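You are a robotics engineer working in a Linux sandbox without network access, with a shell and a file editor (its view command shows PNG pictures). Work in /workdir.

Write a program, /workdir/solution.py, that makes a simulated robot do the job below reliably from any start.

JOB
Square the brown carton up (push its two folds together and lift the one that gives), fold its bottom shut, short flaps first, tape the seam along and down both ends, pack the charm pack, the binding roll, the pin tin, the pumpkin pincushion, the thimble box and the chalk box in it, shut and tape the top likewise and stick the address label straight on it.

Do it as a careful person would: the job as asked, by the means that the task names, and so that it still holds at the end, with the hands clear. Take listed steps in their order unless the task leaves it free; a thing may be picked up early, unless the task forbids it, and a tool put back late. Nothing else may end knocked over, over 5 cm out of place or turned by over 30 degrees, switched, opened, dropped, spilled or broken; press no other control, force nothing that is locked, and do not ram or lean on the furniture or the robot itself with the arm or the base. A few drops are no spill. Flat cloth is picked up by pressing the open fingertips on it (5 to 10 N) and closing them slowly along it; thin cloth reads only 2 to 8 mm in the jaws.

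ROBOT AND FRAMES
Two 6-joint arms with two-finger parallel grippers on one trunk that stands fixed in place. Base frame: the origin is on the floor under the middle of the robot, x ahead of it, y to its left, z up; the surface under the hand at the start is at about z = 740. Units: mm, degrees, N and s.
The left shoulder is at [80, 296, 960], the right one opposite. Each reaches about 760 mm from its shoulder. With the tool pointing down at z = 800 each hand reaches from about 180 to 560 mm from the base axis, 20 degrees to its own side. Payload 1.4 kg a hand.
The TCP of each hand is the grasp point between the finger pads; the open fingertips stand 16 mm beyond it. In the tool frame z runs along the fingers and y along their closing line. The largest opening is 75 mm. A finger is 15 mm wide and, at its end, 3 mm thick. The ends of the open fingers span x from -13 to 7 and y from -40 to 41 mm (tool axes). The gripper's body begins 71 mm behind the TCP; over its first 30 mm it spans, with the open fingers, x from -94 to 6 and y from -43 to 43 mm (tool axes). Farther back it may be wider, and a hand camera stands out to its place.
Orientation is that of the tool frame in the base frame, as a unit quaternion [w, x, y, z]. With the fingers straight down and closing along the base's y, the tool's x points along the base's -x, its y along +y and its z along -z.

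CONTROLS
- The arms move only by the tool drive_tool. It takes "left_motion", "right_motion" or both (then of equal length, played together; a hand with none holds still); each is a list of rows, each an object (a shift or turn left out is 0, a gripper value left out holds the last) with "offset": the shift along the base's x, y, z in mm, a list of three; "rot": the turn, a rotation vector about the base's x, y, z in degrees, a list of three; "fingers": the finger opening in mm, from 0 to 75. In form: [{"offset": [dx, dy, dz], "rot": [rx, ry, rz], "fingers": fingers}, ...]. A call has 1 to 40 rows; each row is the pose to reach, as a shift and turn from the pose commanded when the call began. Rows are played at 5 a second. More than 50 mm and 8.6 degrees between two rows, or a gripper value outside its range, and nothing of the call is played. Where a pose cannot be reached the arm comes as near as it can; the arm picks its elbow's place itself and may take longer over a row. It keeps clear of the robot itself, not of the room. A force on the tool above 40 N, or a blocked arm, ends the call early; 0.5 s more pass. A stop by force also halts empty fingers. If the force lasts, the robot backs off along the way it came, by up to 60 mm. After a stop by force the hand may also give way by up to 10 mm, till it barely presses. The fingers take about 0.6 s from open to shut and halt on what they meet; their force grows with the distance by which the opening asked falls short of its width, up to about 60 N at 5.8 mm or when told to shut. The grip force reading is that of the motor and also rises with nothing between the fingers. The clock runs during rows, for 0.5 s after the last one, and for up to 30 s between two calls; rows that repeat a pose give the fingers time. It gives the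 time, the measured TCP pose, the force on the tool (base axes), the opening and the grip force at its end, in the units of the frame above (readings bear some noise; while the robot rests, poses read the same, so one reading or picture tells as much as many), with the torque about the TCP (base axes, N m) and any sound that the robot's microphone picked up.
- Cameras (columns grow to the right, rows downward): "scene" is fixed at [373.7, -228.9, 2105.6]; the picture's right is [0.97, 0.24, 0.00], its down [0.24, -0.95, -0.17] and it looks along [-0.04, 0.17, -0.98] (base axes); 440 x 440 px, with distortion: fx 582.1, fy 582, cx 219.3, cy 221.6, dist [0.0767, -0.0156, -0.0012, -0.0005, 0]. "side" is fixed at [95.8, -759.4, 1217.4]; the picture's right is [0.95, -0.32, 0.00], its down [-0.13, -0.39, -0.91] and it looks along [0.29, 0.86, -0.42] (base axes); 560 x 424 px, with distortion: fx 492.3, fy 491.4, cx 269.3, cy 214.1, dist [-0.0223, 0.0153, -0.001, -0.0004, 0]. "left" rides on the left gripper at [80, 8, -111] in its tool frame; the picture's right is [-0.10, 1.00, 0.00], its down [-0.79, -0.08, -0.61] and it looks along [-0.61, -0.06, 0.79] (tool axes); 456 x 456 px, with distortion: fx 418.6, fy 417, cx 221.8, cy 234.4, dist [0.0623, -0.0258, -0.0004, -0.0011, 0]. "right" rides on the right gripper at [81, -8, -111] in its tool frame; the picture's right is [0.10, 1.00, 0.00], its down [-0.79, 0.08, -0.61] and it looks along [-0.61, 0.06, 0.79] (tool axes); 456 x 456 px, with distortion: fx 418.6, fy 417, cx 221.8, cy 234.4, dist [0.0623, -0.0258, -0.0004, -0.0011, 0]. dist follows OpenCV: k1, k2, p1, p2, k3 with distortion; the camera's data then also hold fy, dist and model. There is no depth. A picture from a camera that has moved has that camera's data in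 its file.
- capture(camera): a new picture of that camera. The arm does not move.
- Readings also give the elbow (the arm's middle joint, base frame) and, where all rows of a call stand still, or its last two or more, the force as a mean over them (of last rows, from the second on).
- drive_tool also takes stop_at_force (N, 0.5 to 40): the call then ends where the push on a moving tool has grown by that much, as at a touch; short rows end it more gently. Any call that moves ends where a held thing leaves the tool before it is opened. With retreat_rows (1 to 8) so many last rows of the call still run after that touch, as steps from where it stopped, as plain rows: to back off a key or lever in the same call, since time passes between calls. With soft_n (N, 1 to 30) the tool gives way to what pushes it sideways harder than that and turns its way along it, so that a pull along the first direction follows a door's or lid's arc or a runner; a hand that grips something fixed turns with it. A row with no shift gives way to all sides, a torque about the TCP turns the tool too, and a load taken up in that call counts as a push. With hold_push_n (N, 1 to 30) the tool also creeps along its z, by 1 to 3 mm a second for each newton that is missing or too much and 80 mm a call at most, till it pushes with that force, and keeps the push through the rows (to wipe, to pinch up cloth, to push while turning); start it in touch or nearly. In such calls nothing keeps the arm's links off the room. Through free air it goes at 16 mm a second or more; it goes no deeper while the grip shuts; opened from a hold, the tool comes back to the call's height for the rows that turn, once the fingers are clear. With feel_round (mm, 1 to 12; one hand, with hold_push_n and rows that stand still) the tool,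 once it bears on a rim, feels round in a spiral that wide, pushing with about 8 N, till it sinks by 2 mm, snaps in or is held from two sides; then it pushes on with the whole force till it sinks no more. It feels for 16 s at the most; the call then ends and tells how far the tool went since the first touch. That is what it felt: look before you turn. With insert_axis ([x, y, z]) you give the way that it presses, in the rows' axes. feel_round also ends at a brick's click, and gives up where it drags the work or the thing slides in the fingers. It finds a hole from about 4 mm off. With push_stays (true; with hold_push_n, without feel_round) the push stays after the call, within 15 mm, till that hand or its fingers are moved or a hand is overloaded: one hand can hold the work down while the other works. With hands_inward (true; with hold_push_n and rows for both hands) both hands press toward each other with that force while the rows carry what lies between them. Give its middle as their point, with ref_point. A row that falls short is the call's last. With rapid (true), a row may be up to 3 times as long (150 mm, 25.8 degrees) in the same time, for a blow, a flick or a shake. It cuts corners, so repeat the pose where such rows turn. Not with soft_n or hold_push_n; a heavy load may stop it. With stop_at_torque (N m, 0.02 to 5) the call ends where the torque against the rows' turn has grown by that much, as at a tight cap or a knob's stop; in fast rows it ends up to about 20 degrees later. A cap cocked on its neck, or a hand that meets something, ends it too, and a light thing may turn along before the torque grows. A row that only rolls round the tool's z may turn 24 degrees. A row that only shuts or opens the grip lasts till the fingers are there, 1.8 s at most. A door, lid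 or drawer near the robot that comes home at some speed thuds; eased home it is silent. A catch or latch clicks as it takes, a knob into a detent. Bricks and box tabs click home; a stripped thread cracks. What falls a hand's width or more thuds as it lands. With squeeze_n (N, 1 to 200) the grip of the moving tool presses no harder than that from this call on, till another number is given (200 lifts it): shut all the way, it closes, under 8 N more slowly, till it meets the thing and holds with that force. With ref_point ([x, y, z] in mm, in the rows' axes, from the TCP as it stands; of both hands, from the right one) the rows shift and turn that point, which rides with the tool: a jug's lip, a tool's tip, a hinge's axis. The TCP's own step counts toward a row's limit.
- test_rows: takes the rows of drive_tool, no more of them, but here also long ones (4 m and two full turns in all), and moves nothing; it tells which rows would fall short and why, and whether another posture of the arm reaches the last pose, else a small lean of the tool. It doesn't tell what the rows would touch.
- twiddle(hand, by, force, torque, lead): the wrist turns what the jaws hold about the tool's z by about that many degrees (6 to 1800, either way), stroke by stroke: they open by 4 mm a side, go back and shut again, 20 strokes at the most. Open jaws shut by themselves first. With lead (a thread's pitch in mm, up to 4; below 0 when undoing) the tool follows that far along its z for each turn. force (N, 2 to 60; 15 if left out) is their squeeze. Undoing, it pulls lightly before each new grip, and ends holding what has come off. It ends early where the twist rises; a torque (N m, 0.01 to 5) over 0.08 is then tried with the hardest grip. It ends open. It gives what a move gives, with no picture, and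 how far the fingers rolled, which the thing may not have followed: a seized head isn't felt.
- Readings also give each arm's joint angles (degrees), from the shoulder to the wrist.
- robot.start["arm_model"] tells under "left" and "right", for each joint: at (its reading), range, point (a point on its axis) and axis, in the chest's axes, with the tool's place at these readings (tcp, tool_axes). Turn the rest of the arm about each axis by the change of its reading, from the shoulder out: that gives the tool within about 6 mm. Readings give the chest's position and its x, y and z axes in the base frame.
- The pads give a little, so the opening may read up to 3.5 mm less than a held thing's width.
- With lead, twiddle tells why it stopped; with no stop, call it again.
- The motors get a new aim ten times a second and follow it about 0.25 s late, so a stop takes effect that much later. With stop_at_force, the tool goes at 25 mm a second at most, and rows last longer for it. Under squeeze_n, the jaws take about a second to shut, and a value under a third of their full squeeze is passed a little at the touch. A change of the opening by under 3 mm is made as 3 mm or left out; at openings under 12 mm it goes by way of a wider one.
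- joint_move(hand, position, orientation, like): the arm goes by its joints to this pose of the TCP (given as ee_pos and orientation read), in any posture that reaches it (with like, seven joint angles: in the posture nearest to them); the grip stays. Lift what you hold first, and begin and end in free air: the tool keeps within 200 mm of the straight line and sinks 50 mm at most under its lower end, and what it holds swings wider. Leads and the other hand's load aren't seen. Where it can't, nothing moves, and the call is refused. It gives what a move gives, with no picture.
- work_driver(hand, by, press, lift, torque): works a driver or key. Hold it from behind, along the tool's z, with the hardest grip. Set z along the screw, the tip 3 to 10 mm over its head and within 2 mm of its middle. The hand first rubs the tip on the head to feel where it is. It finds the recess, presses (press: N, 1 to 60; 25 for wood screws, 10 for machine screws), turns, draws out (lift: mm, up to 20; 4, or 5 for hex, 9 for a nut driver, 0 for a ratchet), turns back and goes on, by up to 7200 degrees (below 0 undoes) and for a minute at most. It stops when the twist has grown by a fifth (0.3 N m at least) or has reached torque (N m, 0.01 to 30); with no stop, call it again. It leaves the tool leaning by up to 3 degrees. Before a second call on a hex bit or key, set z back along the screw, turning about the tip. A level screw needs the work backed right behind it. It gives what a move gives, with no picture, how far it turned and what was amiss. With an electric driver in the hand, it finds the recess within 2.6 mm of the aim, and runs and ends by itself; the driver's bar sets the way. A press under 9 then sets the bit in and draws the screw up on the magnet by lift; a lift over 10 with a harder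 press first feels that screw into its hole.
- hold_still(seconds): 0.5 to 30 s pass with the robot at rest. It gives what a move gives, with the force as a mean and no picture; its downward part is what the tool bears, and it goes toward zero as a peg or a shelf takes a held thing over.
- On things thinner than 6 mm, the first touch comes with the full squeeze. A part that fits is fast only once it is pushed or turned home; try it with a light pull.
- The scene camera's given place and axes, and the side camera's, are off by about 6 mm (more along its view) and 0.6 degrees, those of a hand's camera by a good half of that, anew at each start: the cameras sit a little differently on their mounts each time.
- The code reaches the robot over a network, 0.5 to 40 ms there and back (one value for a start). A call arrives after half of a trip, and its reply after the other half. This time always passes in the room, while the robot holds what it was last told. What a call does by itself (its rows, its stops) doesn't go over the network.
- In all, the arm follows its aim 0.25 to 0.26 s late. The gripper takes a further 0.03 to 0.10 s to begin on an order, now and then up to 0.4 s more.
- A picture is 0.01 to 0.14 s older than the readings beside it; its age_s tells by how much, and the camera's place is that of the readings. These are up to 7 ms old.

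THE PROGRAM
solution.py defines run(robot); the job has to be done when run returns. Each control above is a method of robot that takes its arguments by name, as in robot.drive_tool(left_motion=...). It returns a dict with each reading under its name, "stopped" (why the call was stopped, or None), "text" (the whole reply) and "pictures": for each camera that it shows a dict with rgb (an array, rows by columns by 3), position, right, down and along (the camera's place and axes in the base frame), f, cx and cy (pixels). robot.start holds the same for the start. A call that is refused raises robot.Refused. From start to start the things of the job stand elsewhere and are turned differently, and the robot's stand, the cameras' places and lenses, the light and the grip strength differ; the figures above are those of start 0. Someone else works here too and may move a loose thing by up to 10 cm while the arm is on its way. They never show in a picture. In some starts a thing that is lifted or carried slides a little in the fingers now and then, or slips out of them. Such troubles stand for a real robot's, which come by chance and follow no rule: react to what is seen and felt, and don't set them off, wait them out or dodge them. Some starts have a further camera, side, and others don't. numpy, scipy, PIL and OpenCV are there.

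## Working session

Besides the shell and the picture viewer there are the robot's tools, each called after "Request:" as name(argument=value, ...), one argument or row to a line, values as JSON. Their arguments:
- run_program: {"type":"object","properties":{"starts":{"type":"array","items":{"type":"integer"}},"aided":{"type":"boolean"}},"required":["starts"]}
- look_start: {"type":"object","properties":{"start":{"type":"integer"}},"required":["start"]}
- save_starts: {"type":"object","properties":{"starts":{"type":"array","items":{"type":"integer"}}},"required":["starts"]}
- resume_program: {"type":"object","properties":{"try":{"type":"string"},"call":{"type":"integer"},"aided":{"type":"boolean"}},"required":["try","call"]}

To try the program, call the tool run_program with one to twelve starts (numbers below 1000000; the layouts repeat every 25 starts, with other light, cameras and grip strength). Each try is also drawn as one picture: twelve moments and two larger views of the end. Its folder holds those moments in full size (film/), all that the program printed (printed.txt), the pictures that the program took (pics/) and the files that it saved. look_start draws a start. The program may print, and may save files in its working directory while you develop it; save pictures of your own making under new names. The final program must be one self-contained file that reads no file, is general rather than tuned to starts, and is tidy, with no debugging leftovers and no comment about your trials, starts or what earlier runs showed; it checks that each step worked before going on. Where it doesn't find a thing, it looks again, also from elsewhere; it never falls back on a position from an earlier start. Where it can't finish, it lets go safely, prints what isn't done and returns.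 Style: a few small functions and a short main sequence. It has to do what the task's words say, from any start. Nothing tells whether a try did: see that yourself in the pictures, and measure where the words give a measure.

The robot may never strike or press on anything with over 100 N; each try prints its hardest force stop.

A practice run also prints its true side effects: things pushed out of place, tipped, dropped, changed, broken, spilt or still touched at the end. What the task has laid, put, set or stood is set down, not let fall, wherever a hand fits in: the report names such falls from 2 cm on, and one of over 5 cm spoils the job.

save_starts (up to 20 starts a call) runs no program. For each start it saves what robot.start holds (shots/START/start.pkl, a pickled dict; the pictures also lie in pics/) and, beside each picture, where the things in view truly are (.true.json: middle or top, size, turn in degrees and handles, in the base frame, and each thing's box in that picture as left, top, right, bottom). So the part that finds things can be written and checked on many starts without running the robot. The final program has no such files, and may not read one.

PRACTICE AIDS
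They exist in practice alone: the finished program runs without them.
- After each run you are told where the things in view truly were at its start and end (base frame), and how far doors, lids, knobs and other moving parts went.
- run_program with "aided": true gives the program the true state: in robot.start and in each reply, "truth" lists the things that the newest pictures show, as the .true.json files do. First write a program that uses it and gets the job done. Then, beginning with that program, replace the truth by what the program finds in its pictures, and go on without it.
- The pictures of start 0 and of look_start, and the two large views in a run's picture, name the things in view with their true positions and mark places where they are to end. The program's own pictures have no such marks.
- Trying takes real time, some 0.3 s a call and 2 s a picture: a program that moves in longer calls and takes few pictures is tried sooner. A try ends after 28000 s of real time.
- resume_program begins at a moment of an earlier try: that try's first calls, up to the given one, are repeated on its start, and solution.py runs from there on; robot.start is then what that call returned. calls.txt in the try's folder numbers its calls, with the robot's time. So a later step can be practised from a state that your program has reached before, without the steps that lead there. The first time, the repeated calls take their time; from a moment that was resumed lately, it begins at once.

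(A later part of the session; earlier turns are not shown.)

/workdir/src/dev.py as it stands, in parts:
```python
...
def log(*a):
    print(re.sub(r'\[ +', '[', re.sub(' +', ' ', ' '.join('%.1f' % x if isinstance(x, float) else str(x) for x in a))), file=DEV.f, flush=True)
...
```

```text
truly, parts that move: brown carton left bottom flap turns from 90 (shut) to 0 (open) degrees: 0 at the start, -0.1 to 132.4 on the way, 89.7 at the end; brown carton front bottom flap turns from 90 (shut) to 0 (open) degrees: 0 at the start, -1.7 to 90.3 on the way, 89.9 at the end; brown carton left wall turns from 90 (shut) to 0 (open) degrees: 2 at the start, 2 to 103.6 on the way, 89.8 at the end; brown carton back bottom flap turns from 90 (shut) to 0 (open) degrees: 0 at the start, -0.1 to 90.3 on the way, 89.9 at the end; brown carton left top flap turns from 90 (shut) to 0 (open) degrees: 0 at the start, 0 to 2.5 on the way, 1.3 at the end; brown carton back wall turns from 90 (shut) to 0 (open) degrees: 178 at the start, 45 to 178 on the way, 90.2 at the end; brown carton front top flap turns from 90 (shut) to 0 (open) degrees: 0 at the start, 0 to 3.7 on the way, 0.5 at the end; brown carton back top flap turns from 90 (shut) to 0 (open) degrees: 0 at the start, 0 to 0.8 on the way, 0.8 at the end
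Trouble: the roller has left its way
Trouble: the roller has left its way
Not done: tape the bottom; turn the carton over; pack the charm pack; pack the binding roll; pack the pin tin; pack the pumpkin pincushion; pack the thimble box; pack the chalk box; fold the top shut; tape the top; stick the label on

start 110: the program ran to its end; ended at 1086 s after 538 calls; force stops 0; side effects: none; picture: runs/093_start110/film.png
truly, at the start (base frame, mm): brown carton middle [431.0, -158.0, 742.0], turned -81.0 degrees; charm pack middle [310.0, 17.0, 752.0], turned -87.0 degrees; brown carton inside top [387.0, -164.0, 813.0], turned -81.0 degrees; binding roll middle [315.0, 166.0, 759.0], turned -21.0 degrees; pin tin middle [403.0, 29.0, 750.0], turned -150.0 degrees; pumpkin pincushion middle [408.0, 123.0, 756.0], turned -26.0 degrees; thimble box middle [603.0, -94.0, 756.0], turned 127.0 degrees; chalk box middle [529.0, 124.0, 750.0], turned 34.0 degrees; address label middle [622.0, 100.0, 815.0], turned -86.0 degrees; brown carton left bottom flap middle [345.0, -140.0, 748.0], turned to 0.0 degrees (shut 90.0, open 0.0); brown carton front bottom flap middle [345.0, -171.0, 742.0], turned to 0.0 degrees (shut 90.0, open 0.0); brown carton left wall middle [426.0, -128.0, 748.0], turned to 2.0 degrees (shut 90.0, open 0.0); brown carton back bottom flap middle [366.0, -309.0, 751.0], turned to 0.0 degrees (shut 90.0, open 0.0); brown carton left top flap middle [508.0, -116.0, 748.0], turned to 0.0 degrees (shut 90.0, open 0.0); brown carton back wall middle [452.0, -296.0, 751.0], turned to 178.0 degrees (shut 90.0, open 0.0); brown carton right bottom flap middle [375.0, -338.0, 744.0], turned to -0.0 degrees (shut 90.0, open 0.0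)
truly, at the end (base frame, mm): brown carton middle [513.0, -185.0, 861.0], turned -87.0 degrees; charm pack middle [436.0, 206.0, 752.0], turned -90.0 degrees; brown carton inside top [584.0, -181.0, 906.0], turned -87.0 degrees; binding roll middle [315.0, 166.0, 759.0], turned -21.0 degrees; pin tin middle [403.0, 29.0, 750.0], turned -150.0 degrees; pumpkin pincushion middle [408.0, 123.0, 756.0], turned -26.0 degrees; thimble box middle [674.0, -93.0, 756.0], turned 88.0 degrees; chalk box middle [529.0, 124.0, 750.0], turned 34.0 degrees; address label middle [622.0, 100.0, 815.0], turned -86.0 degrees; red tape gun middle [458.0, -490.0, 769.0], turned 13.0 degrees; swift arm middle [418.0, -645.0, 748.0], turned 1.0 degrees; swift arm middle [418.0, -705.0, 748.0], turned 0.0 degrees; upper swift foot middle [418.0, -770.0, 750.0], turned 0.0 degrees; brown carton right wall middle [590.0, -283.0, 861.0], turned to 89.8 degrees (shut 90.0, open 0.0); brown carton right bottom flap middle [588.0, -247.0, 908.0], turned to 89.9 degrees (shut 90.0, open 0.0); brown carton front bottom flap middle [548.0, -183.0, 912.0], turned to 90.2 degrees (shut 90.0, open 0.0)
truly, parts that move: brown carton left bottom flap turns from 90 (shut) to 0 (open) degrees: 0 at the start, 0 to 127.1 on the way, 89.9 at the end; brown carton front bottom flap turns from 90 (shut) to 0 (open) degrees: 0 at the start, -3.7 to 90.4 on the way, 90.2 at the end; brown carton left wall turns from 90 (shut) to 0 (open) degrees: 2 at the start, 2 to 103.1 on the way, 89.8 at the end; brown carton back bottom flap turns from 90 (shut) to 0 (open) degrees: 0 at the start, -0.4 to 90.3 on the way, 90.3 at the end; brown carton left top flap turns from 90 (shut) to 0 (open) degrees: 0 at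 the start, 0 to 2 on the way, 0.4 at the end; brown carton back wall turns from 90 (shut) to 0 (open) degrees: 178 at the start, 45 to 178 on the way, 90.2 at the end; brown carton right bottom flap turns from 90 (shut) to 0 (open) degrees: -0 at the start, -0 to 125.9 on the way, 89.9 at the end; brown carton right wall turns from 90 (shut) to 0 (open) degrees: 2 at the start, 2 to 135 on the way, 89.8 at the end
Trouble: an arm was stopped
Trouble: an arm was stopped
Trouble: the carton has not rolled over
Trouble: the carton has not rolled over
Not done: turn the carton over; pack the charm pack; pack the binding roll; pack the pin tin; pack the pumpkin pincushion; pack the thimble box; pack the chalk box; fold the top shut; tape the top; stick the label on

start 111: the program ran to its end; ended at 391 s after 204 calls; force stops 0; side effects: none; picture: runs/093_start111/film.png
truly, at the start (base frame, mm): brown carton middle [317.0, -151.0, 742.0], turned -82.0 degrees; charm pack middle [253.0, 42.0, 752.0], turned 138.0 degrees; brown carton inside top [272.0, -157.0, 813.0], turned -82.0 degrees; binding roll middle [282.0, 132.0, 759.0], turned 158.0 degrees; pin tin middle [416.0, 95.0, 750.0], turned 91.0 degrees; pumpkin pincushion middle [429.0, 7.0, 756.0], turned 177.0 degrees; thimble box middle [516.0, -101.0, 756.0], turned -92.0 degrees; chalk box middle [419.0, 184.0, 750.0], turned 121.0 degrees; address label middle [509.0, 161.0, 815.0], turned -104.0 degrees; brown carton left wall middle [312.0, -121.0, 748.0], turned to 2.0 degrees (shut 90.0, open 0.0); brown carton front top flap middle [402.0, -138.0, 742.0], turned to 0.0 degrees (shut 90.0, open 0.0); brown carton left top flap middle [394.0, -109.0, 748.0], turned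 to 0.0 degrees (shut 90.0, open 0.0); brown carton back wall middle [337.0, -289.0, 751.0], turned to 178.0 degrees (shut 90.0, open 0.0); brown carton back top flap middle [422.0, -277.0, 751.0], turned to 0.0 degrees (shut 90.0, open 0.0); brown carton left bottom flap middle [231.0, -133.0, 748.0], turned to 0.0 degrees (shut 90.0, open 0.0); brown carton front bottom flap middle [231.0, -163.0, 742.0], turned to 0.0 degrees (shut 90.0, open 0.0)
truly, at the end (base frame, mm): brown carton middle [392.0, -140.0, 742.0], turned -96.0 degrees; charm pack middle [253.0, 42.0, 752.0], turned 138.0 degrees; brown carton inside top [347.0, -135.0, 813.0], turned -96.0 degrees; binding roll middle [282.0, 132.0, 759.0], turned 158.0 degrees; pin tin middle [416.0, 95.0, 750.0], turned 91.0 degrees; pumpkin pincushion middle [330.0, 200.0, 756.0], turned 177.0 degrees; thimble box middle [522.0, 35.0, 756.0], turned -180.0 degrees; chalk box middle [419.0, 184.0, 750.0], turned 121.0 degrees; address label middle [509.0, 161.0, 815.0], turned -104.0 degrees; red tape gun middle [379.0, -480.0, 769.0], turned -1.0 degrees; brown carton right bottom flap middle [292.0, -300.0, 744.0], turned to -0.0 degrees (shut 90.0, open 0.0); swift arm middle [368.0, -643.0, 748.0], turned 0.0 degrees; brown carton back bottom flap middle [291.0, -270.0, 751.0], turned to 0.0 degrees (shut 90.0, open 0.0); brown carton right wall middle [374.0, -309.0, 744.0], turned to 2.0 degrees (shut 90.0, open 0.0); brown carton back wall middle [377.0, -279.0, 751.0], turned to 178.0 degrees (shut 90.0, open 0.0); swift arm middle [368.0, -705.0, 748.0], turned 0.0 degrees
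truly, parts that move: brown carton left wall turns from 90 (shut) to 0 (open) degrees: 2 at the start, 2 to 2 on the way, 2 at the end; brown carton front top flap turns from 90 (shut) to 0 (open) degrees: 0 at the start, 0 to 0 on the way, 0 at the end; brown carton left top flap turns from 90 (shut) to 0 (open) degrees: 0 at the start, 0 to 0 on the way, 0 at the end; brown carton back wall turns from 90 (shut) to 0 (open) degrees: 178 at the start, 178 to 178 on the way, 178 at the end; brown carton back top flap turns from 90 (shut) to 0 (open) degrees: 0 at the start, 0 to 0 on the way, 0 at the end; brown carton left bottom flap turns from 90 (shut) to 0 (open) degrees: 0 at the start, 0 to 0.4 on the way, 0.4 at the end; brown carton front bottom flap turns from 90 (shut) to 0 (open) degrees: 0 at the start, 0 to 0 on the way, -0 at the end; brown carton right bottom flap turns from 90 (shut) to 0 (open) degrees: -0 at the start, -0 to -0 on the way, -0 at the end
Trouble: the right hand has no room at [ 358. -133.  808.]
Trouble: the right hand has no room at [ 358. -133.  808.]
Not done: square the carton up; fold the bottom shut; tape the bottom; turn the carton over; pack the charm pack; pack the binding roll; pack the pin tin; pack the pumpkin pincushion; pack the thimble box; pack the chalk box; fold the top shut; tape the top; stick the label on

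start 122: the program ran to its end; ended at 967 s after 467 calls; force stops 0; side effects: none; picture: runs/093_start122/film.png
truly, at the start (base frame, mm): brown carton middle [488.0, -194.0, 742.0], turned -89.0 degrees; charm pack middle [462.0, 22.0, 752.0], turned 50.0 degrees; brown carton inside top [444.0, -195.0, 813.0], turned -89.0 degrees; binding roll middle [443.0, 138.0, 759.0], turned -135.0 degrees; pin tin middle [714.0, 164.0, 750.0], turned -120.0 degrees; pumpkin pincushion middle [543.0, 193.0, 756.0], turned 29.0 degrees; thimble box middle [670.0, -79.0, 756.0], turned 127.0 degrees; chalk box middle [591.0, 14.0, 750.0], turned 86.0 degrees; address label middle [655.0, 51.0, 815.0], turned -91.0 degrees; brown carton left bottom flap middle [405.0, -165.0, 748.0], turned to 0.0 degrees (shut 90.0, open 0.0); brown carton front bottom flap middle [402.0, -196.0, 742.0], turned to 0.0 degrees (shut 90.0, open 0.0); brown carton left wall middle [487.0, -164.0, 748.0], turned to 2.0 degrees (shut 90.0, open 0.0); brown carton back bottom flap middle [405.0, -335.0, 751.0], turned to 0.0 degrees (shut 90.0, open 0.0); brown carton right bottom flap middle [409.0, -365.0, 744.0], turned to -0.0 degrees (shut 90.0, open 0.0); brown carton back wall middle [491.0, -334.0, 751.0], turned to 178.0 degrees (shut 90.0, open 0.0); brown carton left top flap middle [570.0, -162.0, 748.0], turned to 0.0 degrees (shut 90.0, open 0.0)
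truly, at the end (base frame, mm): brown carton middle [416.0, -221.0, 861.0], turned -56.0 degrees; charm pack middle [462.0, 22.0, 752.0], turned 50.0 degrees; brown carton inside top [476.0, -182.0, 906.0], turned -56.0 degrees; binding roll middle [443.0, 138.0, 759.0], turned -135.0 degrees; pin tin middle [714.0, 164.0, 750.0], turned -120.0 degrees; pumpkin pincushion middle [543.0, 193.0, 756.0], turned 29.0 degrees; thimble box middle [382.0, 92.0, 756.0], turned 122.0 degrees; chalk box middle [591.0, 14.0, 750.0], turned 86.0 degrees; address label middle [655.0, 51.0, 815.0], turned -91.0 degrees; brown carton front bottom flap middle [446.0, -202.0, 912.0], turned to 90.3 degrees (shut 90.0, open 0.0); brown carton right bottom flap middle [513.0, -237.0, 908.0], turned to 90.0 degrees (shut 90.0, open 0.0); brown carton front top flap middle [416.0, -221.0, 775.0], turned to 0.2 degrees (shut 90.0, open 0.0); brown carton right wall middle [533.0, -267.0, 861.0], turned to 89.8 degrees (shut 90.0, open 0.0); brown carton left bottom flap middle [440.0, -127.0, 908.0], turned to 90.0 degrees (shut 90.0, open 0.0); brown carton right top flap middle [533.0, -267.0, 779.0], turned to 0.1 degrees (shut 90.0, open 0.0); brown carton back bottom flap middle [507.0, -162.0, 912.0], turned to 90.3 degrees (shut 90.0, open 0.0)
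truly, parts that move: brown carton left bottom flap turns from 90 (shut) to 0 (open) degrees: 0 at the start, -0.4 to 128.4 on the way, 90 at the end; brown carton front bottom flap turns from 90 (shut) to 0 (open) degrees: 0 at the start, -1.2 to 90.4 on the way, 90.3 at the end; brown carton left wall turns from 90 (shut) to 0 (open) degrees: 2 at the start, 2 to 103.2 on the way, 89.8 at the end; brown carton back bottom flap turns from 90 (shut) to 0 (open) degrees: 0 at the start, -1.7 to 90.3 on the way, 90.3 at the end; brown carton right bottom flap turns from 90 (shut) to 0 (open) degrees: -0 at the start, -0 to 138.7 on the way, 90 at the end; brown carton back wall turns from 90 (shut) to 0 (open) degrees: 178 at the start, 45 to 178 on the way, 90.2 at the end; brown carton left top flap turns from 90 (shut) to 0 (open) degrees: 0 at the start, 0 to 2.3 on the way, 1.2 at the end; brown carton right wall turns from 90 (shut) to 0 (open) degrees: 2 at the start, 2 to 135 on the way, 89.8 at the end
Trouble: the roller has left its way
Trouble: no free way for the arm
Not done: tape the bottom; turn the carton over; pack the charm pack; pack the binding roll; pack the pin tin; pack the pumpkin pincushion; pack the thimble box; pack the chalk box; fold the top shut; tape the top; stick the label on
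```

```bash
cd /workdir; cat > sm <<'E'
#!/bin/bash
# sm [run]: troubles of each start of the newest run_program call
cd /workdir; N=${1:-$(ls -dt runs/*/ | head -1 | cut -d/ -f2 | cut -d_ -f1)}
for R in runs/${N}_*/; do echo "== ${R:5} $(date -r $R/calls.txt +%H:%M) $(tail -1 $R/calls.txt | cut -d' ' -f1-3) $(tail -1 $R/printed.txt | cut -c1-40)"
[ -f $R/log.txt ] && awk '/^STEP/{s=$2" "$3" "$4} /^ *#[0-9]/{n=$1} /^TROUBLE/{$1="";print "  "s" "n":"$0}' $R/log.txt | cut -c1-130 || grep Trouble $R/printed.txt; done
E
chmod +x sm; ./sm
```

```text
== 093_start100/ 00:00 288 563.6 s Not done: fold the bottom shut; tape the
  140 fold_short_flap 1 #185: the short flap does not stay folded
  197 fold_short_flap 1 #214: the flap is not in the fingers
== 093_start101/ 00:00 173 262.2 s Not done: square the carton up; fold the
  65 open_flat  #80: an arm was stopped
  89 open_flat  #89: the right hand has no room at [340. 29. 803.]
== 093_start102/ 00:00 526 1100.0 s Not done: turn the carton over; pack the
  400 lay_down  #421: the carton has not rolled over
  466 stand_up  #472: the flap is not in the fingers
  485 stand_up  #490: the flap is not in the fingers
== 093_start104/ 00:00 580 1195.3 s Not done: turn the carton over; pack the
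  299 tape  #384: the tape does not hold
  489 lay_down  #511: the carton has not rolled over
  524 lay_down  #540: the carton has not rolled over
== 093_start105/ 00:00 459 872.0 s Not done: fold the bottom shut; tape the
  196 turn_gun  #206: an arm was stopped
  304 fold_short_flap 3 #342: the short flap does not stay folded
  355 fold_short_flap 3 #412: the short flap does not stay folded
  425 tidy_up  #425: no free way for the arm
  442 tidy_up  #442: no free way for the arm
== 093_start106/ 00:00 619 1261.9 s Not done: pack the charm pack; pack the 
  460 pack charm #470: there is no room to grasp the charm pack
  512 pack charm #573: there is no room to grasp the charm pack
== 093_start107/ 00:00 368 776.4 s Not done: fold the bottom shut; tape the
  229 fold_short_flap 3 #267: the short flap does not stay folded
  280 fold_short_flap 3 #309: something is in a hand's way
== 093_start108/ 00:00 235 453.0 s Not done: fold the bottom shut; tape the
  152 fold_short_flap 1 #185: the short flap does not stay folded
  198 fold_short_flap 1 #198: the right hand cannot get to [414. -199. 947.]
== 093_start109/ 00:00 520 1057.3 s Not done: tape the bottom; turn the cart
  368 tape  #411: the roller has left its way
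  431 tape  #478: the roller has left its way
== 093_start110/ 00:00 538 1085.9 s Not done: turn the carton over; pack the
  143 turn_gun  #153: an arm was stopped
  331 tape  #341: an arm was stopped
  449 lay_down  #469: the carton has not rolled over
  485 lay_down  #502: the carton has not rolled over
== 093_start111/ 00:00 204 391.0 s Not done: square the carton up; fold the
  61 open_flat  #115: the right hand has no room at [358. -133. 808.]
  131 open_flat  #115: the right hand has no room at [358. -133. 808.]
== 093_start122/ 00:00 467 966.7 s Not done: tape the bottom; turn the cart
  336 tape  #396: the roller has left its way
  415 tape  #415: no free way for the arm
```

```bash
cd /workdir && wc -l src/*.py && cat src/base.py src/plan.py
```

```text
  330 src/base.py
  427 src/carton.py
   67 src/dev.py
   52 src/dev0.py
  275 src/goods.py
   78 src/main.py
  217 src/plan.py
  246 src/sight.py
  156 src/tape.py
  222 src/things.py
 2070 total
import contextlib
import dataclasses
import functools
import itertools
import math
import re

import cv2
import numpy as np
from scipy.spatial.distance import cdist
from scipy.spatial.transform import Rotation

TABLE = 740.0
X, Y, Z = np.eye(3)
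FINGERTIPS = 16 * Z  # in tool axes
SIDE = {"left": 1.0, "right": -1.0}
OTHER = {"left": "right", "right": "left"}
LIMITS = np.array([[-148, 173], [-88, 118], [20, 175], [-88, 88], [2, 178], [-118, 118]], float)
SAG = np.array([0, 0.055, 0.07, 0.3, 0.9, 0])  # degrees for each N m at a joint
PLAY = 0.1  # degrees of slack either way in the first joint
FRICTION = np.array([0.3, 0.7, 0.7, 0.07, 0.03, 0.03])  # N m
STIFFNESS = np.radians([80, 80, 80, 10, 10, 10])  # N m for each degree that a motor trails its aim


class Failed(Exception):
    """A step could not be done."""


class NoRoom(Failed):
    """A thing was left where it is, for want of room."""


def check(condition, trouble):
    if not condition:
        raise Failed(trouble)


# ---------------------------------------------------------------- geometry

def vec(*a):
    return np.array(a, float)


def norm(v):
    return float(np.linalg.norm(v))


def unit(v):
    return np.asarray(v, float) / norm(v)


def wrap(deg, period=360.0):
    return (deg + period / 2) % period - period / 2


def cos(deg):
    return np.cos(np.radians(deg))


def sin(deg):
    return np.sin(np.radians(deg))


def heading(v):
    return math.degrees(math.atan2(v[1], v[0]))


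def rotmat(v):
    return cv2.Rodrigues(np.radians(np.asarray(v, float)))[0]


def rotvec(R):
    return np.degrees(Rotation.from_matrix(R).as_rotvec())


class Pose:
    """A place and an orientation; pose * pose chains them and pose * points moves points."""

    def __init__(self, p=(0, 0, 0), R=None):
        self.p = np.array(p, float)
        self.R = np.eye(3) if R is None else R

    def __mul__(self, other):
        if isinstance(other, Pose):
            return Pose(self.p + self.R @ other.p, self.R @ other.R)
        return np.asarray(other, float) @ self.R.T + self.p

    def __add__(self, shift):
        return Pose(self.p + shift, self.R)

    def inv(self):
        return Pose(-self.R.T @ self.p, self.R.T)

    def toward(self, other, share):
        return Pose(self.p + share * (other.p - self.p), rotmat(share * rotvec(other.R @ self.R.T)) @ self.R)

    def gap(self, other):
        """Millimetres and degrees to another pose."""
        return norm(other.p - self.p), norm(rotvec(other.R @ self.R.T))


def axes(along, camera_side):
    """Tool axes with the fingers along one direction and the camera toward another."""
    z = unit(along)
    x = unit(camera_side - z * np.dot(camera_side, z))
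    return np.column_stack([x, np.cross(z, x), z])


DOWN = axes(-Z, -X)


# ---------------------------------------------------------------- arm model

def shoulder(hand):
    return vec(60, 300 * SIDE[hand], 960)


def joints(hand, pose):
    """Joint angles for a pose, and by how many degrees they keep inside their ranges."""
    s, R = SIDE[hand], pose.R
    w = pose.p - 166.3 * R[:, 2] - 44.0 * R[:, 0] - shoulder(hand)
    az = math.atan2(w[1], w[0])
    c, n = math.cos(az), math.sin(az)
    A = np.array([[c, n, 0], [-n, c, 0], [0, 0, 1]]) @ R
    yaw = math.asin(max(-1.0, min(1.0, A[1, 2])))
    pitch = math.atan2(-A[2, 2], A[0, 2])
    roll = math.atan2(A[1, 0], A[1, 1])
    r = math.hypot(w[0], w[1]) - 20 - 74 * math.cos(pitch)
    h = w[2] + 74 * math.sin(pitch)
    reach = math.hypot(r, h)
    d = min(max(reach, 20.0), 516.0)
    lift = math.atan2(r, h) - math.acos((264 ** 2 + d * d - 252.24 ** 2) / (528 * d))
    elbow = math.pi - math.acos((264 ** 2 + 252.24 ** 2 - d * d) / (528 * 252.24)) + 0.24017
    q = np.degrees([-s * az, lift, elbow, pitch + math.pi / 2 - lift - elbow,
                    math.pi / 2 + s * yaw, -s * roll])
    return q, min((q - LIMITS[:, 0]).min(), (LIMITS[:, 1] - q).min(), 515 - reach)


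def forward(hand, q):
    """The tool's pose at these joint angles, and each joint's point and axis."""
    s = SIDE[hand]
    links = ((shoulder(hand), -s * Z, q[0]), (20 * X, Y, q[1]), (264 * Z, Y, q[2] - 90),
             (vec(245, 0, 60), Y, q[3]), (74 * X, s * Z, q[4] - 90), (0 * X, -s * X, q[5]))
    p, R, points, hinges = np.zeros(3), np.eye(3), [], []
    for shift, axis, angle in links:
        p = p + R @ shift
        points.append(p)
        hinges.append(R @ axis)
        R = R @ rotmat(axis * angle)
    tool = Pose(p + R @ vec(166.3, 0, -44), R @ np.column_stack([-Z, Y, X]))
    return tool, np.array(points), np.array(hinges)


def sag(hand, q):
    """How far each joint gives under the arm's own weight."""
    tool, P, A = forward(hand, q)
    centres = np.array([(P[1] + P[2]) / 2, (P[2] + P[3]) / 2, P[4], P[4] + 20 * tool.R[:, 2], P[4] + 80 * tool.R[:, 2]])
    weights = vec(1.3, 0.9, 0.45, 0.35, 0.6) * 9.81e-3
    moments = np.array([weights[max(j - 1, 0):] @ (centres[max(j - 1, 0):] - P[j]) for j in range(6)])
    return SAG * (moments[:, 0] * A[:, 1] - moments[:, 1] * A[:, 0])


def subdivide(hands, a, b):
    """Even steps between two sets of joint angles, each short enough for one row."""
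    count, haste = 0.5, 2
    while haste > 1:
        count = math.ceil(count * haste)
        steps = np.linspace(a, b, count + 1)
        ways = [[forward(hand, q[k])[0] for q in steps] for k, hand in enumerate(hands)]
        haste = np.max([p.gap(q) / vec(44, 7.6) for way in ways for p, q in zip(way, way[1:])])
    return steps[1:]


class Arm:
    """One arm, with the errors between what its motors read and where it truly is."""

    def __init__(self, name):
        self.name = name
        self.motors = np.zeros(6)
        self.errors = np.zeros(15)  # joint offsets, base shift, camera shift, camera turn
        self.push = np.zeros(3)  # the force that the tool is to exert
        self.point = FINGERTIPS  # where on the tool it does so
        self.carried = None  # the name of what it carries, and the grasp
        self.load = (0.0, np.zeros(3))  # the weight carried, and where on the tool
        self.held = np.zeros((0, 4))  # balls that fill what is carried, in tool axes
        self.idle = True  # whether it may be sent out of the other arm's way
        self.astray = False  # whether a stop has left its aim known only roughly

    def true(self, q):
        return forward(self.name, q + self.errors[:6] + sag(self.name, q))[0] + self.errors[6:9]

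    def angles(self, pose):
        q = joints(self.name, pose + -self.errors[6:9])[0] - self.errors[:6]
        return q - sag(self.name, q)

    def command(self, pose, push):
        """The motor angles to aim at for the soft arm to stand at a pose while it pushes."""
        q = self.angles(pose)
        tool, P, A = forward(self.name, q)
        moments = np.cross(tool * self.point - P, push) + np.cross(tool * self.load[1] - P, Z * self.load[0])
        torques = (moments * A).sum(1) / 1000
        return np.clip(q + torques / STIFFNESS + torques * SAG, *LIMITS.T)

    def give(self, way):
        """The millimetres that the working point yields to a newton in a direction."""
        tool, P, A = forward(self.name, self.angles(self.goal))
        return (np.cross(A, tool * self.point - P) @ way) ** 2 @ np.radians(1 / STIFFNESS) / 1000

    @property
    def lag(self):
        return self.goal * self.point - self.pose * self.point

    def margin(self, pose):
        q, room = joints(self.name, pose + -self.errors[6:9])
        q = q - self.errors[:6]
        return min(room, (q - LIMITS[:, 0]).min(), (LIMITS[:, 1] - q).min(), (q[2] - 35) / 2)

    def update(self, reply):
        w, x, y, z = reply[self.name + "_orientation"]
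        self.read = Pose(reply[self.name + "_ee_pos"], Rotation.from_quat([x, y, z, w]).as_matrix())
        q = joints(self.name, self.read)[0]
        self.motors = vec(np.clip(self.motors[0], q[0] - PLAY, q[0] + PLAY), *q[1:])
        self.force = np.array(reply[self.name + "_wrist_force"])
        self.width = reply[self.name + "_gripper_width"]

    @property
    def q(self):
        """The joint angles, less what the joints give under the tool's push."""
        torques = STIFFNESS * (joints(self.name, self.aim)[0] - self.motors)
        return self.motors - SAG * (torques - np.clip(torques, -FRICTION, FRICTION))

    @property
    def pose(self):
        return self.true(self.q)


class Rig:
    """The robot, driven in true poses."""

    def __init__(self, robot):
        self.robot = robot
        self.left, self.right = Arm("left"), Arm("right")
        self.arms = {"left": self.left, "right": self.right}
        self.errors = np.zeros(6)  # shift and turn of the scene camera
        self.things = {}  # the blocks that each known thing fills
        self.frames = {}  # where each was last seen
        self.homes = {}  # and where first
        self.carton = None
        self.spot = None  # the frame on the table in which the carton is worked on
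        self.table = None  # a map of the table
        self.note(robot.start)
        for arm in self.arms.values():
            arm.aim = arm.read
            arm.goal = arm.pose

    def blocks(self, *but):
        return [b for name, blocks in self.things.items() if name not in but for b in blocks]

    def note(self, reply):
        self.reply = reply
        for arm in self.arms.values():
            arm.update(reply)

    def play(self, tracks, fingers=None, **options):
        """Plays a list of (pose, push) for each hand, easing in and out."""
        arms = [self.arms[name] for name in tracks]
        stations = [[joints(arm.name, arm.aim)[0]] + [arm.command(*row) for row in tracks[arm.name]] for arm in arms]
        stations = np.array(stations).swapaxes(0, 1)
        for arm in arms:
            arm.idle = False
        steps = [stations[0]] + [q for a, b in zip(stations, stations[1:]) for q in subdivide(list(tracks), a, b)]
        for first in range(0, len(steps) - 1, 38):
            q = np.pad(steps[first:first + 39], ((1, 2), (0, 0), (0, 0)), "edge")
            aims = [[forward(name, a)[0] for a in (q[:-2, k] + q[1:-1, k] + q[2:, k]) / 3] for k, name in enumerate(tracks)]
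            for arm, poses in zip(arms, aims):
                rows = [{"offset": (a.p - arm.aim.p).tolist(), "rot": rotvec(a.R @ arm.aim.R.T).tolist()} for a in poses]
                if fingers and arm.name in fingers:
                    rows[0]["fingers"] = float(fingers[arm.name])
                options[arm.name + "_motion"] = rows
            self.note(self.robot.drive_tool(**options))
            if self.reply["stopped"] or "as far as the arm can" in self.reply["text"]:
                for arm in self.arms.values() if self.reply["stopped"] else arms:
                    arm.aim, arm.astray = arm.read, True
                    arm.goal, arm.push = arm.pose, np.zeros(3)
                raise Failed("an arm was stopped")
            for arm, poses in zip(arms, aims):
                arm.aim, (arm.goal, arm.push) = poses[-1], tracks[arm.name][-1]

    def settle(self, arm):
        """Tells an arm in free air its aim outright, so that rows count from a known pose again."""
        x, y, z, w = Rotation.from_matrix(arm.aim.R).as_quat()
        with contextlib.suppress(self.robot.Refused):
            self.note(self.robot.joint_move(hand=arm.name, position=arm.aim.p.tolist(), orientation=[w, x, y, z]))
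            arm.astray = False

    def move(self, speed=150, spin=36, fingers=None, push=None, rest=0, **goals):
        """Moves the hands in straight lines through their waypoints, in step; a new push builds up on the first leg."""
        ways = {name: goals.pop(name) for name in SIDE if name in goals}
        ways = {name: [self.arms[name].goal] + (w if isinstance(w, list) else [w]) for name, w in ways.items()}
        pushes = {name: (self.arms[name].push, (push or {}).get(name, np.zeros(3))) for name in ways}
        tracks = {name: [] for name in ways}
        for k in range(1, max(map(len, ways.values()))):
            legs = {name: (w[min(k - 1, len(w) - 1)], w[min(k, len(w) - 1)]) for name, w in ways.items()}
            far, angle = np.max([a.gap(b) for a, b in legs.values()], axis=0)
            change = max(norm(b - a) for a, b in pushes.values()) if k == 1 else 0
            rows = max(1, math.ceil(5 * max(far / speed, angle / spin) + change / 4 - 0.01))
            for name, (a, b) in legs.items():
                old, new = pushes[name]
                tracks[name] += [(a.toward(b, s), new if k > 1 else old + s * (new - old)) for s in np.arange(1, rows + 1) / rows]
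        self.play({name: t + t[-1:] * rest for name, t in tracks.items()}, fingers, **goals)

    def lead(self, hand, poses, ways=None, near=4):
        """Leads a hand through poses against a spring, pushing each way as hard as it takes."""
        arm = self.arms[hand]
        force = norm(arm.push)
        for pose, way in zip(poses, ways or itertools.repeat(-Z)):
            for _ in range(6):
                self.move(speed=60, push={hand: force * way}, **{hand: pose})
                lag = arm.lag @ way
                force = np.clip(force + 1.5 * lag / (arm.give(way) + 0.3), 0, 14)
                if abs(lag) < near:
                    break
            check(lag < 14, "something is in a hand's way")

    def wait(self, seconds):
        self.note(self.robot.hold_still(seconds=seconds))

    def grip(self, rows=2, squeeze=None, **widths):
        options = {} if squeeze is None else {"squeeze_n": squeeze}
        self.play({name: [(self.arms[name].goal, self.arms[name].push)] * rows for name in widths}, widths, **options)


# ---------------------------------------------------------------- keeping clear

CUBE = np.array(list(itertools.product((-1, 1), repeat=3)))


class Block:
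    """A box-shaped obstacle."""

    def __init__(self, pose, size):
        self.pose, self.half = pose, np.asarray(size, float) / 2

    @property
    def corners(self):
        return self.pose * (CUBE * self.half)


def upright(p, yaw=0.0):
    return Pose(p, rotmat(yaw * Z))


def tip(p, R):
    """The tool pose with these axes whose fingertips are at p."""
    return Pose(p - 16 * R[:, 2], R)


def attitudes(hand, p, leans=(10, 22, 34, 46, 58, 68), turns=range(-90, 91, 30), rolls=range(-100, 101, 25)):
    """Tool axes to choose from at a point: leaning away from the shoulder, turned to either side, and rolled."""
    out = heading(p - shoulder(hand))
    return [rotmat((out + t) * Z) @ rotmat(-a * Y) @ rotmat((r - t) * Z) @ DOWN for a in leans for t in turns for r in rolls]


def sticks(R, normal):
    """Whether fingertips with these axes meet a face with their pads; the rest of a finger is slippery."""
    x, y, z = normal @ R
    return abs(x) < -0.9 * z and abs(y) < sin(55)


@functools.cache
def gripper_balls(width):
    """Balls (x, y, z, radius) that fill the gripper in tool axes, the fingertips first."""
    finger = ((16, 2, (-5, 4)), (0, 4.5, (-19, -8, 2)), (-18, 7.5, (-32, -16, -1)), (-34, 10, (-52, -28, -4)), (-52, 12, (-84, -58, -32, -6)))
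    balls = [(x, s * (width / 2 + r), z, r) for z, r, xs in finger for x in xs for s in (1, -1)]
    balls += [(x, y, -68, 13) for x in (-82, -57, -32, -7) for y in (-31, 0, 31)]
    balls += [(-44, 0, z, 31) for z in (-95, -120, -145, -170)]
    return np.array(balls + [(x, 0, -117, 8) for x in (0, 20, 40, 60)] + [(88, 0, -113, 22)], float)


def lowest(pose, width):
    """The height of the gripper's lowest point."""
    balls = gripper_balls(round(width))
    return ((pose * balls[:, :3])[:, 2] - balls[:, 3]).min()


def arm_balls(arm, pose, width):
    """Balls that fill the gripper, the wrist and the arm, and last what it holds."""
    s, q = SIDE[arm.name], joints(arm.name, pose)[0]
    out = vec(cos(q[0]), -s * sin(q[0]), 0)
    pitch = q[1:4].sum() - 90
    ahead, above = out * cos(pitch) - Z * sin(pitch), out * sin(pitch) + Z * cos(pitch)
    wrist = pose * vec(-44, 0, -166.3)
    root = shoulder(arm.name) + 20 * out
    elbow = root + 264 * (out * sin(q[1]) + Z * cos(q[1]))
    shares = np.array([[0], [0.2], [0.4], [0.6], [0.8]])
    links = np.vstack([wrist + 40 * above, wrist + 80 * above, wrist - 37 * ahead,
                       (wrist - 74 * ahead) * (1 - shares) + elbow * shares, elbow * (1 - shares) + root * shares])
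    balls = gripper_balls(round(width))
    return (np.vstack([pose * balls[:, :3], links, pose * arm.held[:, :3]]),
            np.concatenate([balls[:, 3], [38] * 8, [72], [38] * 4, arm.held[:, 3]]))


def distances(points, blocks):
    """Signed distance from each point to the nearest block."""
    p, R, half = (np.array(a) for a in zip(*((b.pose.p, b.pose.R, b.half) for b in blocks)))
    d = np.abs((points - p[:, None]) @ R) - half[:, None]
    return (np.linalg.norm(np.maximum(d, 0), axis=2) + np.minimum(d.max(2), 0)).min(0)


def lining(blocks):
    """Balls (x, y, z, radius) that line the sides of some lying blocks."""
    balls = []
    for block in blocks:
        radius = max(10, block.half.min())
        xs, ys = (np.linspace(-1, 1, 1 + math.ceil(half / radius)) for half in block.half[:2])
        centres = block.pose * ([(x, y, 0) for x in xs for y in ys if 1 in (abs(x), abs(y))] * (block.half - radius))
        balls.append(np.insert(centres, 3, radius, 1))
    return np.vstack(balls)


def apart(blocks, others):
    """The gap between two sets of blocks."""
    balls = lining(blocks)
    return (distances(balls[:, :3], others) - balls[:, 3]).min()


def between(one, other):
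    """The gap between two sets of balls."""
    return (cdist(one[0], other[0]) - one[1][:, None] - other[1]).min()


BODY = [Block(Pose(p), size) for p, size in (((55, 300, 930), (115, 115, 140)), ((55, -300, 930), (115, 115, 140)),
                                             ((40, 0, 845), (260, 860, 80)), ((-55, 0, 1300), (80, 80, 900)))]


def off_body(points, radii):
    """The gap between the balls of a hand and wrist and the robot's body."""
    return (distances(points[:56], BODY) - radii[:56]).min()


def gap(arm, pose, width, blocks, touched=(), other=None):
    """The millimetres that an arm keeps from everything; its fingertips may meet the table and what is touched."""
    points, radii = balls = arm_balls(arm, pose, width)
    gaps = [(points[10:, 2] - radii[10:]).min() + 8 - TABLE, off_body(*balls)]
    if blocks:
        gaps.append((distances(points, blocks) - radii).min())
    if touched:
        gaps.append((distances(points[16:], touched) - radii[16:]).min())
    if other:
        gaps.append(between(balls, other) - 10)
    return min(gaps)


def room(arm, pose, *surroundings):
    """The least that a pose leaves to spare, in degrees of a joint or in millimetres."""
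    margin = arm.margin(pose)
    return margin - 50 if margin < 0 else min(margin, gap(arm, pose, *surroundings))


def route(start, end, spare):
    """Joint angles that lead from start to end and keep clear, grown as a tree from either end."""
    ends = [(q, spare(q) - 2) for q in (start, end)]

    def free(a, b):
        steps = np.linspace(a, b, 2 + int(np.abs(b - a).max() / 2))
        return all(spare(q) >= min(20, *(least + norm(q - e) / 2 for e, least in ends)) for q in steps[::-1])

    if free(start, end):
        return [start, end]
    trees, rng = ([[start]], [[end]]), np.random.default_rng(0)
    for k in range(1500):
        mine, theirs = trees[k % 2], trees[1 - k % 2]
        way = mine[int(len(mine) * rng.random() ** 2)]
        q = np.clip(way[-1] + rng.normal(0, 1, 6) * rng.uniform(5, 30), LIMITS[:, 0] + 8, LIMITS[:, 1] - 8)
        if free(way[-1], q):
            mine.append(way + [q])
            near = min(theirs, key=lambda w: norm(w[-1] - q))
            if free(q, near[-1]):
                return (mine[-1] + near[::-1])[::-1 if k % 2 else 1]
    raise Failed("no free way for the arm")


def partner(g, hand):
    """The balls of the other arm, unless it can make way."""
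    other = g.arms[OTHER[hand]]
    return None if other.idle else arm_balls(other, other.pose, other.width)


def travel(g, hand, goal, width=None):
    """Takes a hand to a pose, clear of everything, and sets its fingers."""
    arm, other, blocks = g.arms[hand], g.arms[OTHER[hand]], g.blocks()
    start, end = arm.angles(arm.goal), arm.angles(goal)
    if width is not None and width < arm.width - 5:
        g.grip(**{hand: width})
    arm.idle, balls = False, arm_balls(other, other.pose, other.width)
    if other.idle and min(between(arm_balls(arm, arm.true(q), 75), balls) for q in np.linspace(start, end, 12)) < 50:
        park(g, other.name)
        balls = arm_balls(other, other.pose, other.width)

    def spare(q):
        pose = forward(hand, q)[0]
        sound = norm(joints(hand, pose)[0] - q) < 1 and norm((pose * vec(-44, 0, -166) - shoulder(hand))[:2]) > 70
        return gap(arm, arm.true(q), max(arm.width, width or 0), blocks, (), balls) if sound else -np.inf

    if arm.margin(goal) < -5 or spare(end) < -5:
        raise Failed(f"the {hand} hand cannot get to {np.round(goal.p)}")
    g.play({hand: [(arm.true(q), 0 * Z) for q in route(start, end, spare)[1:]]}, None if width is None else {hand: width})
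    if arm.astray:
        g.settle(arm)


def best(options, rate):
    """The option whose worst rating is highest, and that rating; rate yields an option's ratings one by one."""
    winner, record = None, -np.inf
    for option in options:
        worst = np.inf
        for rating in rate(option):
            worst = min(worst, rating)
            if worst <= record:
                break
        else:
            winner, record = option, worst
    return winner, record


def choose(g, hand, ways, width, *touched):
    """Of some ways, the best ones first, one that the hand can follow clear of all but the things that it is to touch."""
    surroundings = g.blocks(*touched), [b for name in touched for b in g.things[name]], partner(g, hand)

    def rate(option):
        yield 15 - 8 * option[0] / len(ways)
        yield from (room(g.arms[hand], pose, width, *surroundings) for pose in option[1])

    (number, way), rating = best(enumerate(ways), rate)
    log("chose", number, "of", len(ways), rating)
    check(rating > -3, f"the {hand} hand has no room at {np.round(way[0].p)}")
    return way


PARK = {hand: Pose((230, 480 * s, 990), rotmat(30 * s * Z) @ DOWN) for hand, s in SIDE.items()}


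def park(g, *hands):
    for hand in hands or SIDE:
        if g.arms[hand].goal.gap(PARK[hand])[0] > 20:
            travel(g, hand, PARK[hand])
        g.arms[hand].idle = True
```

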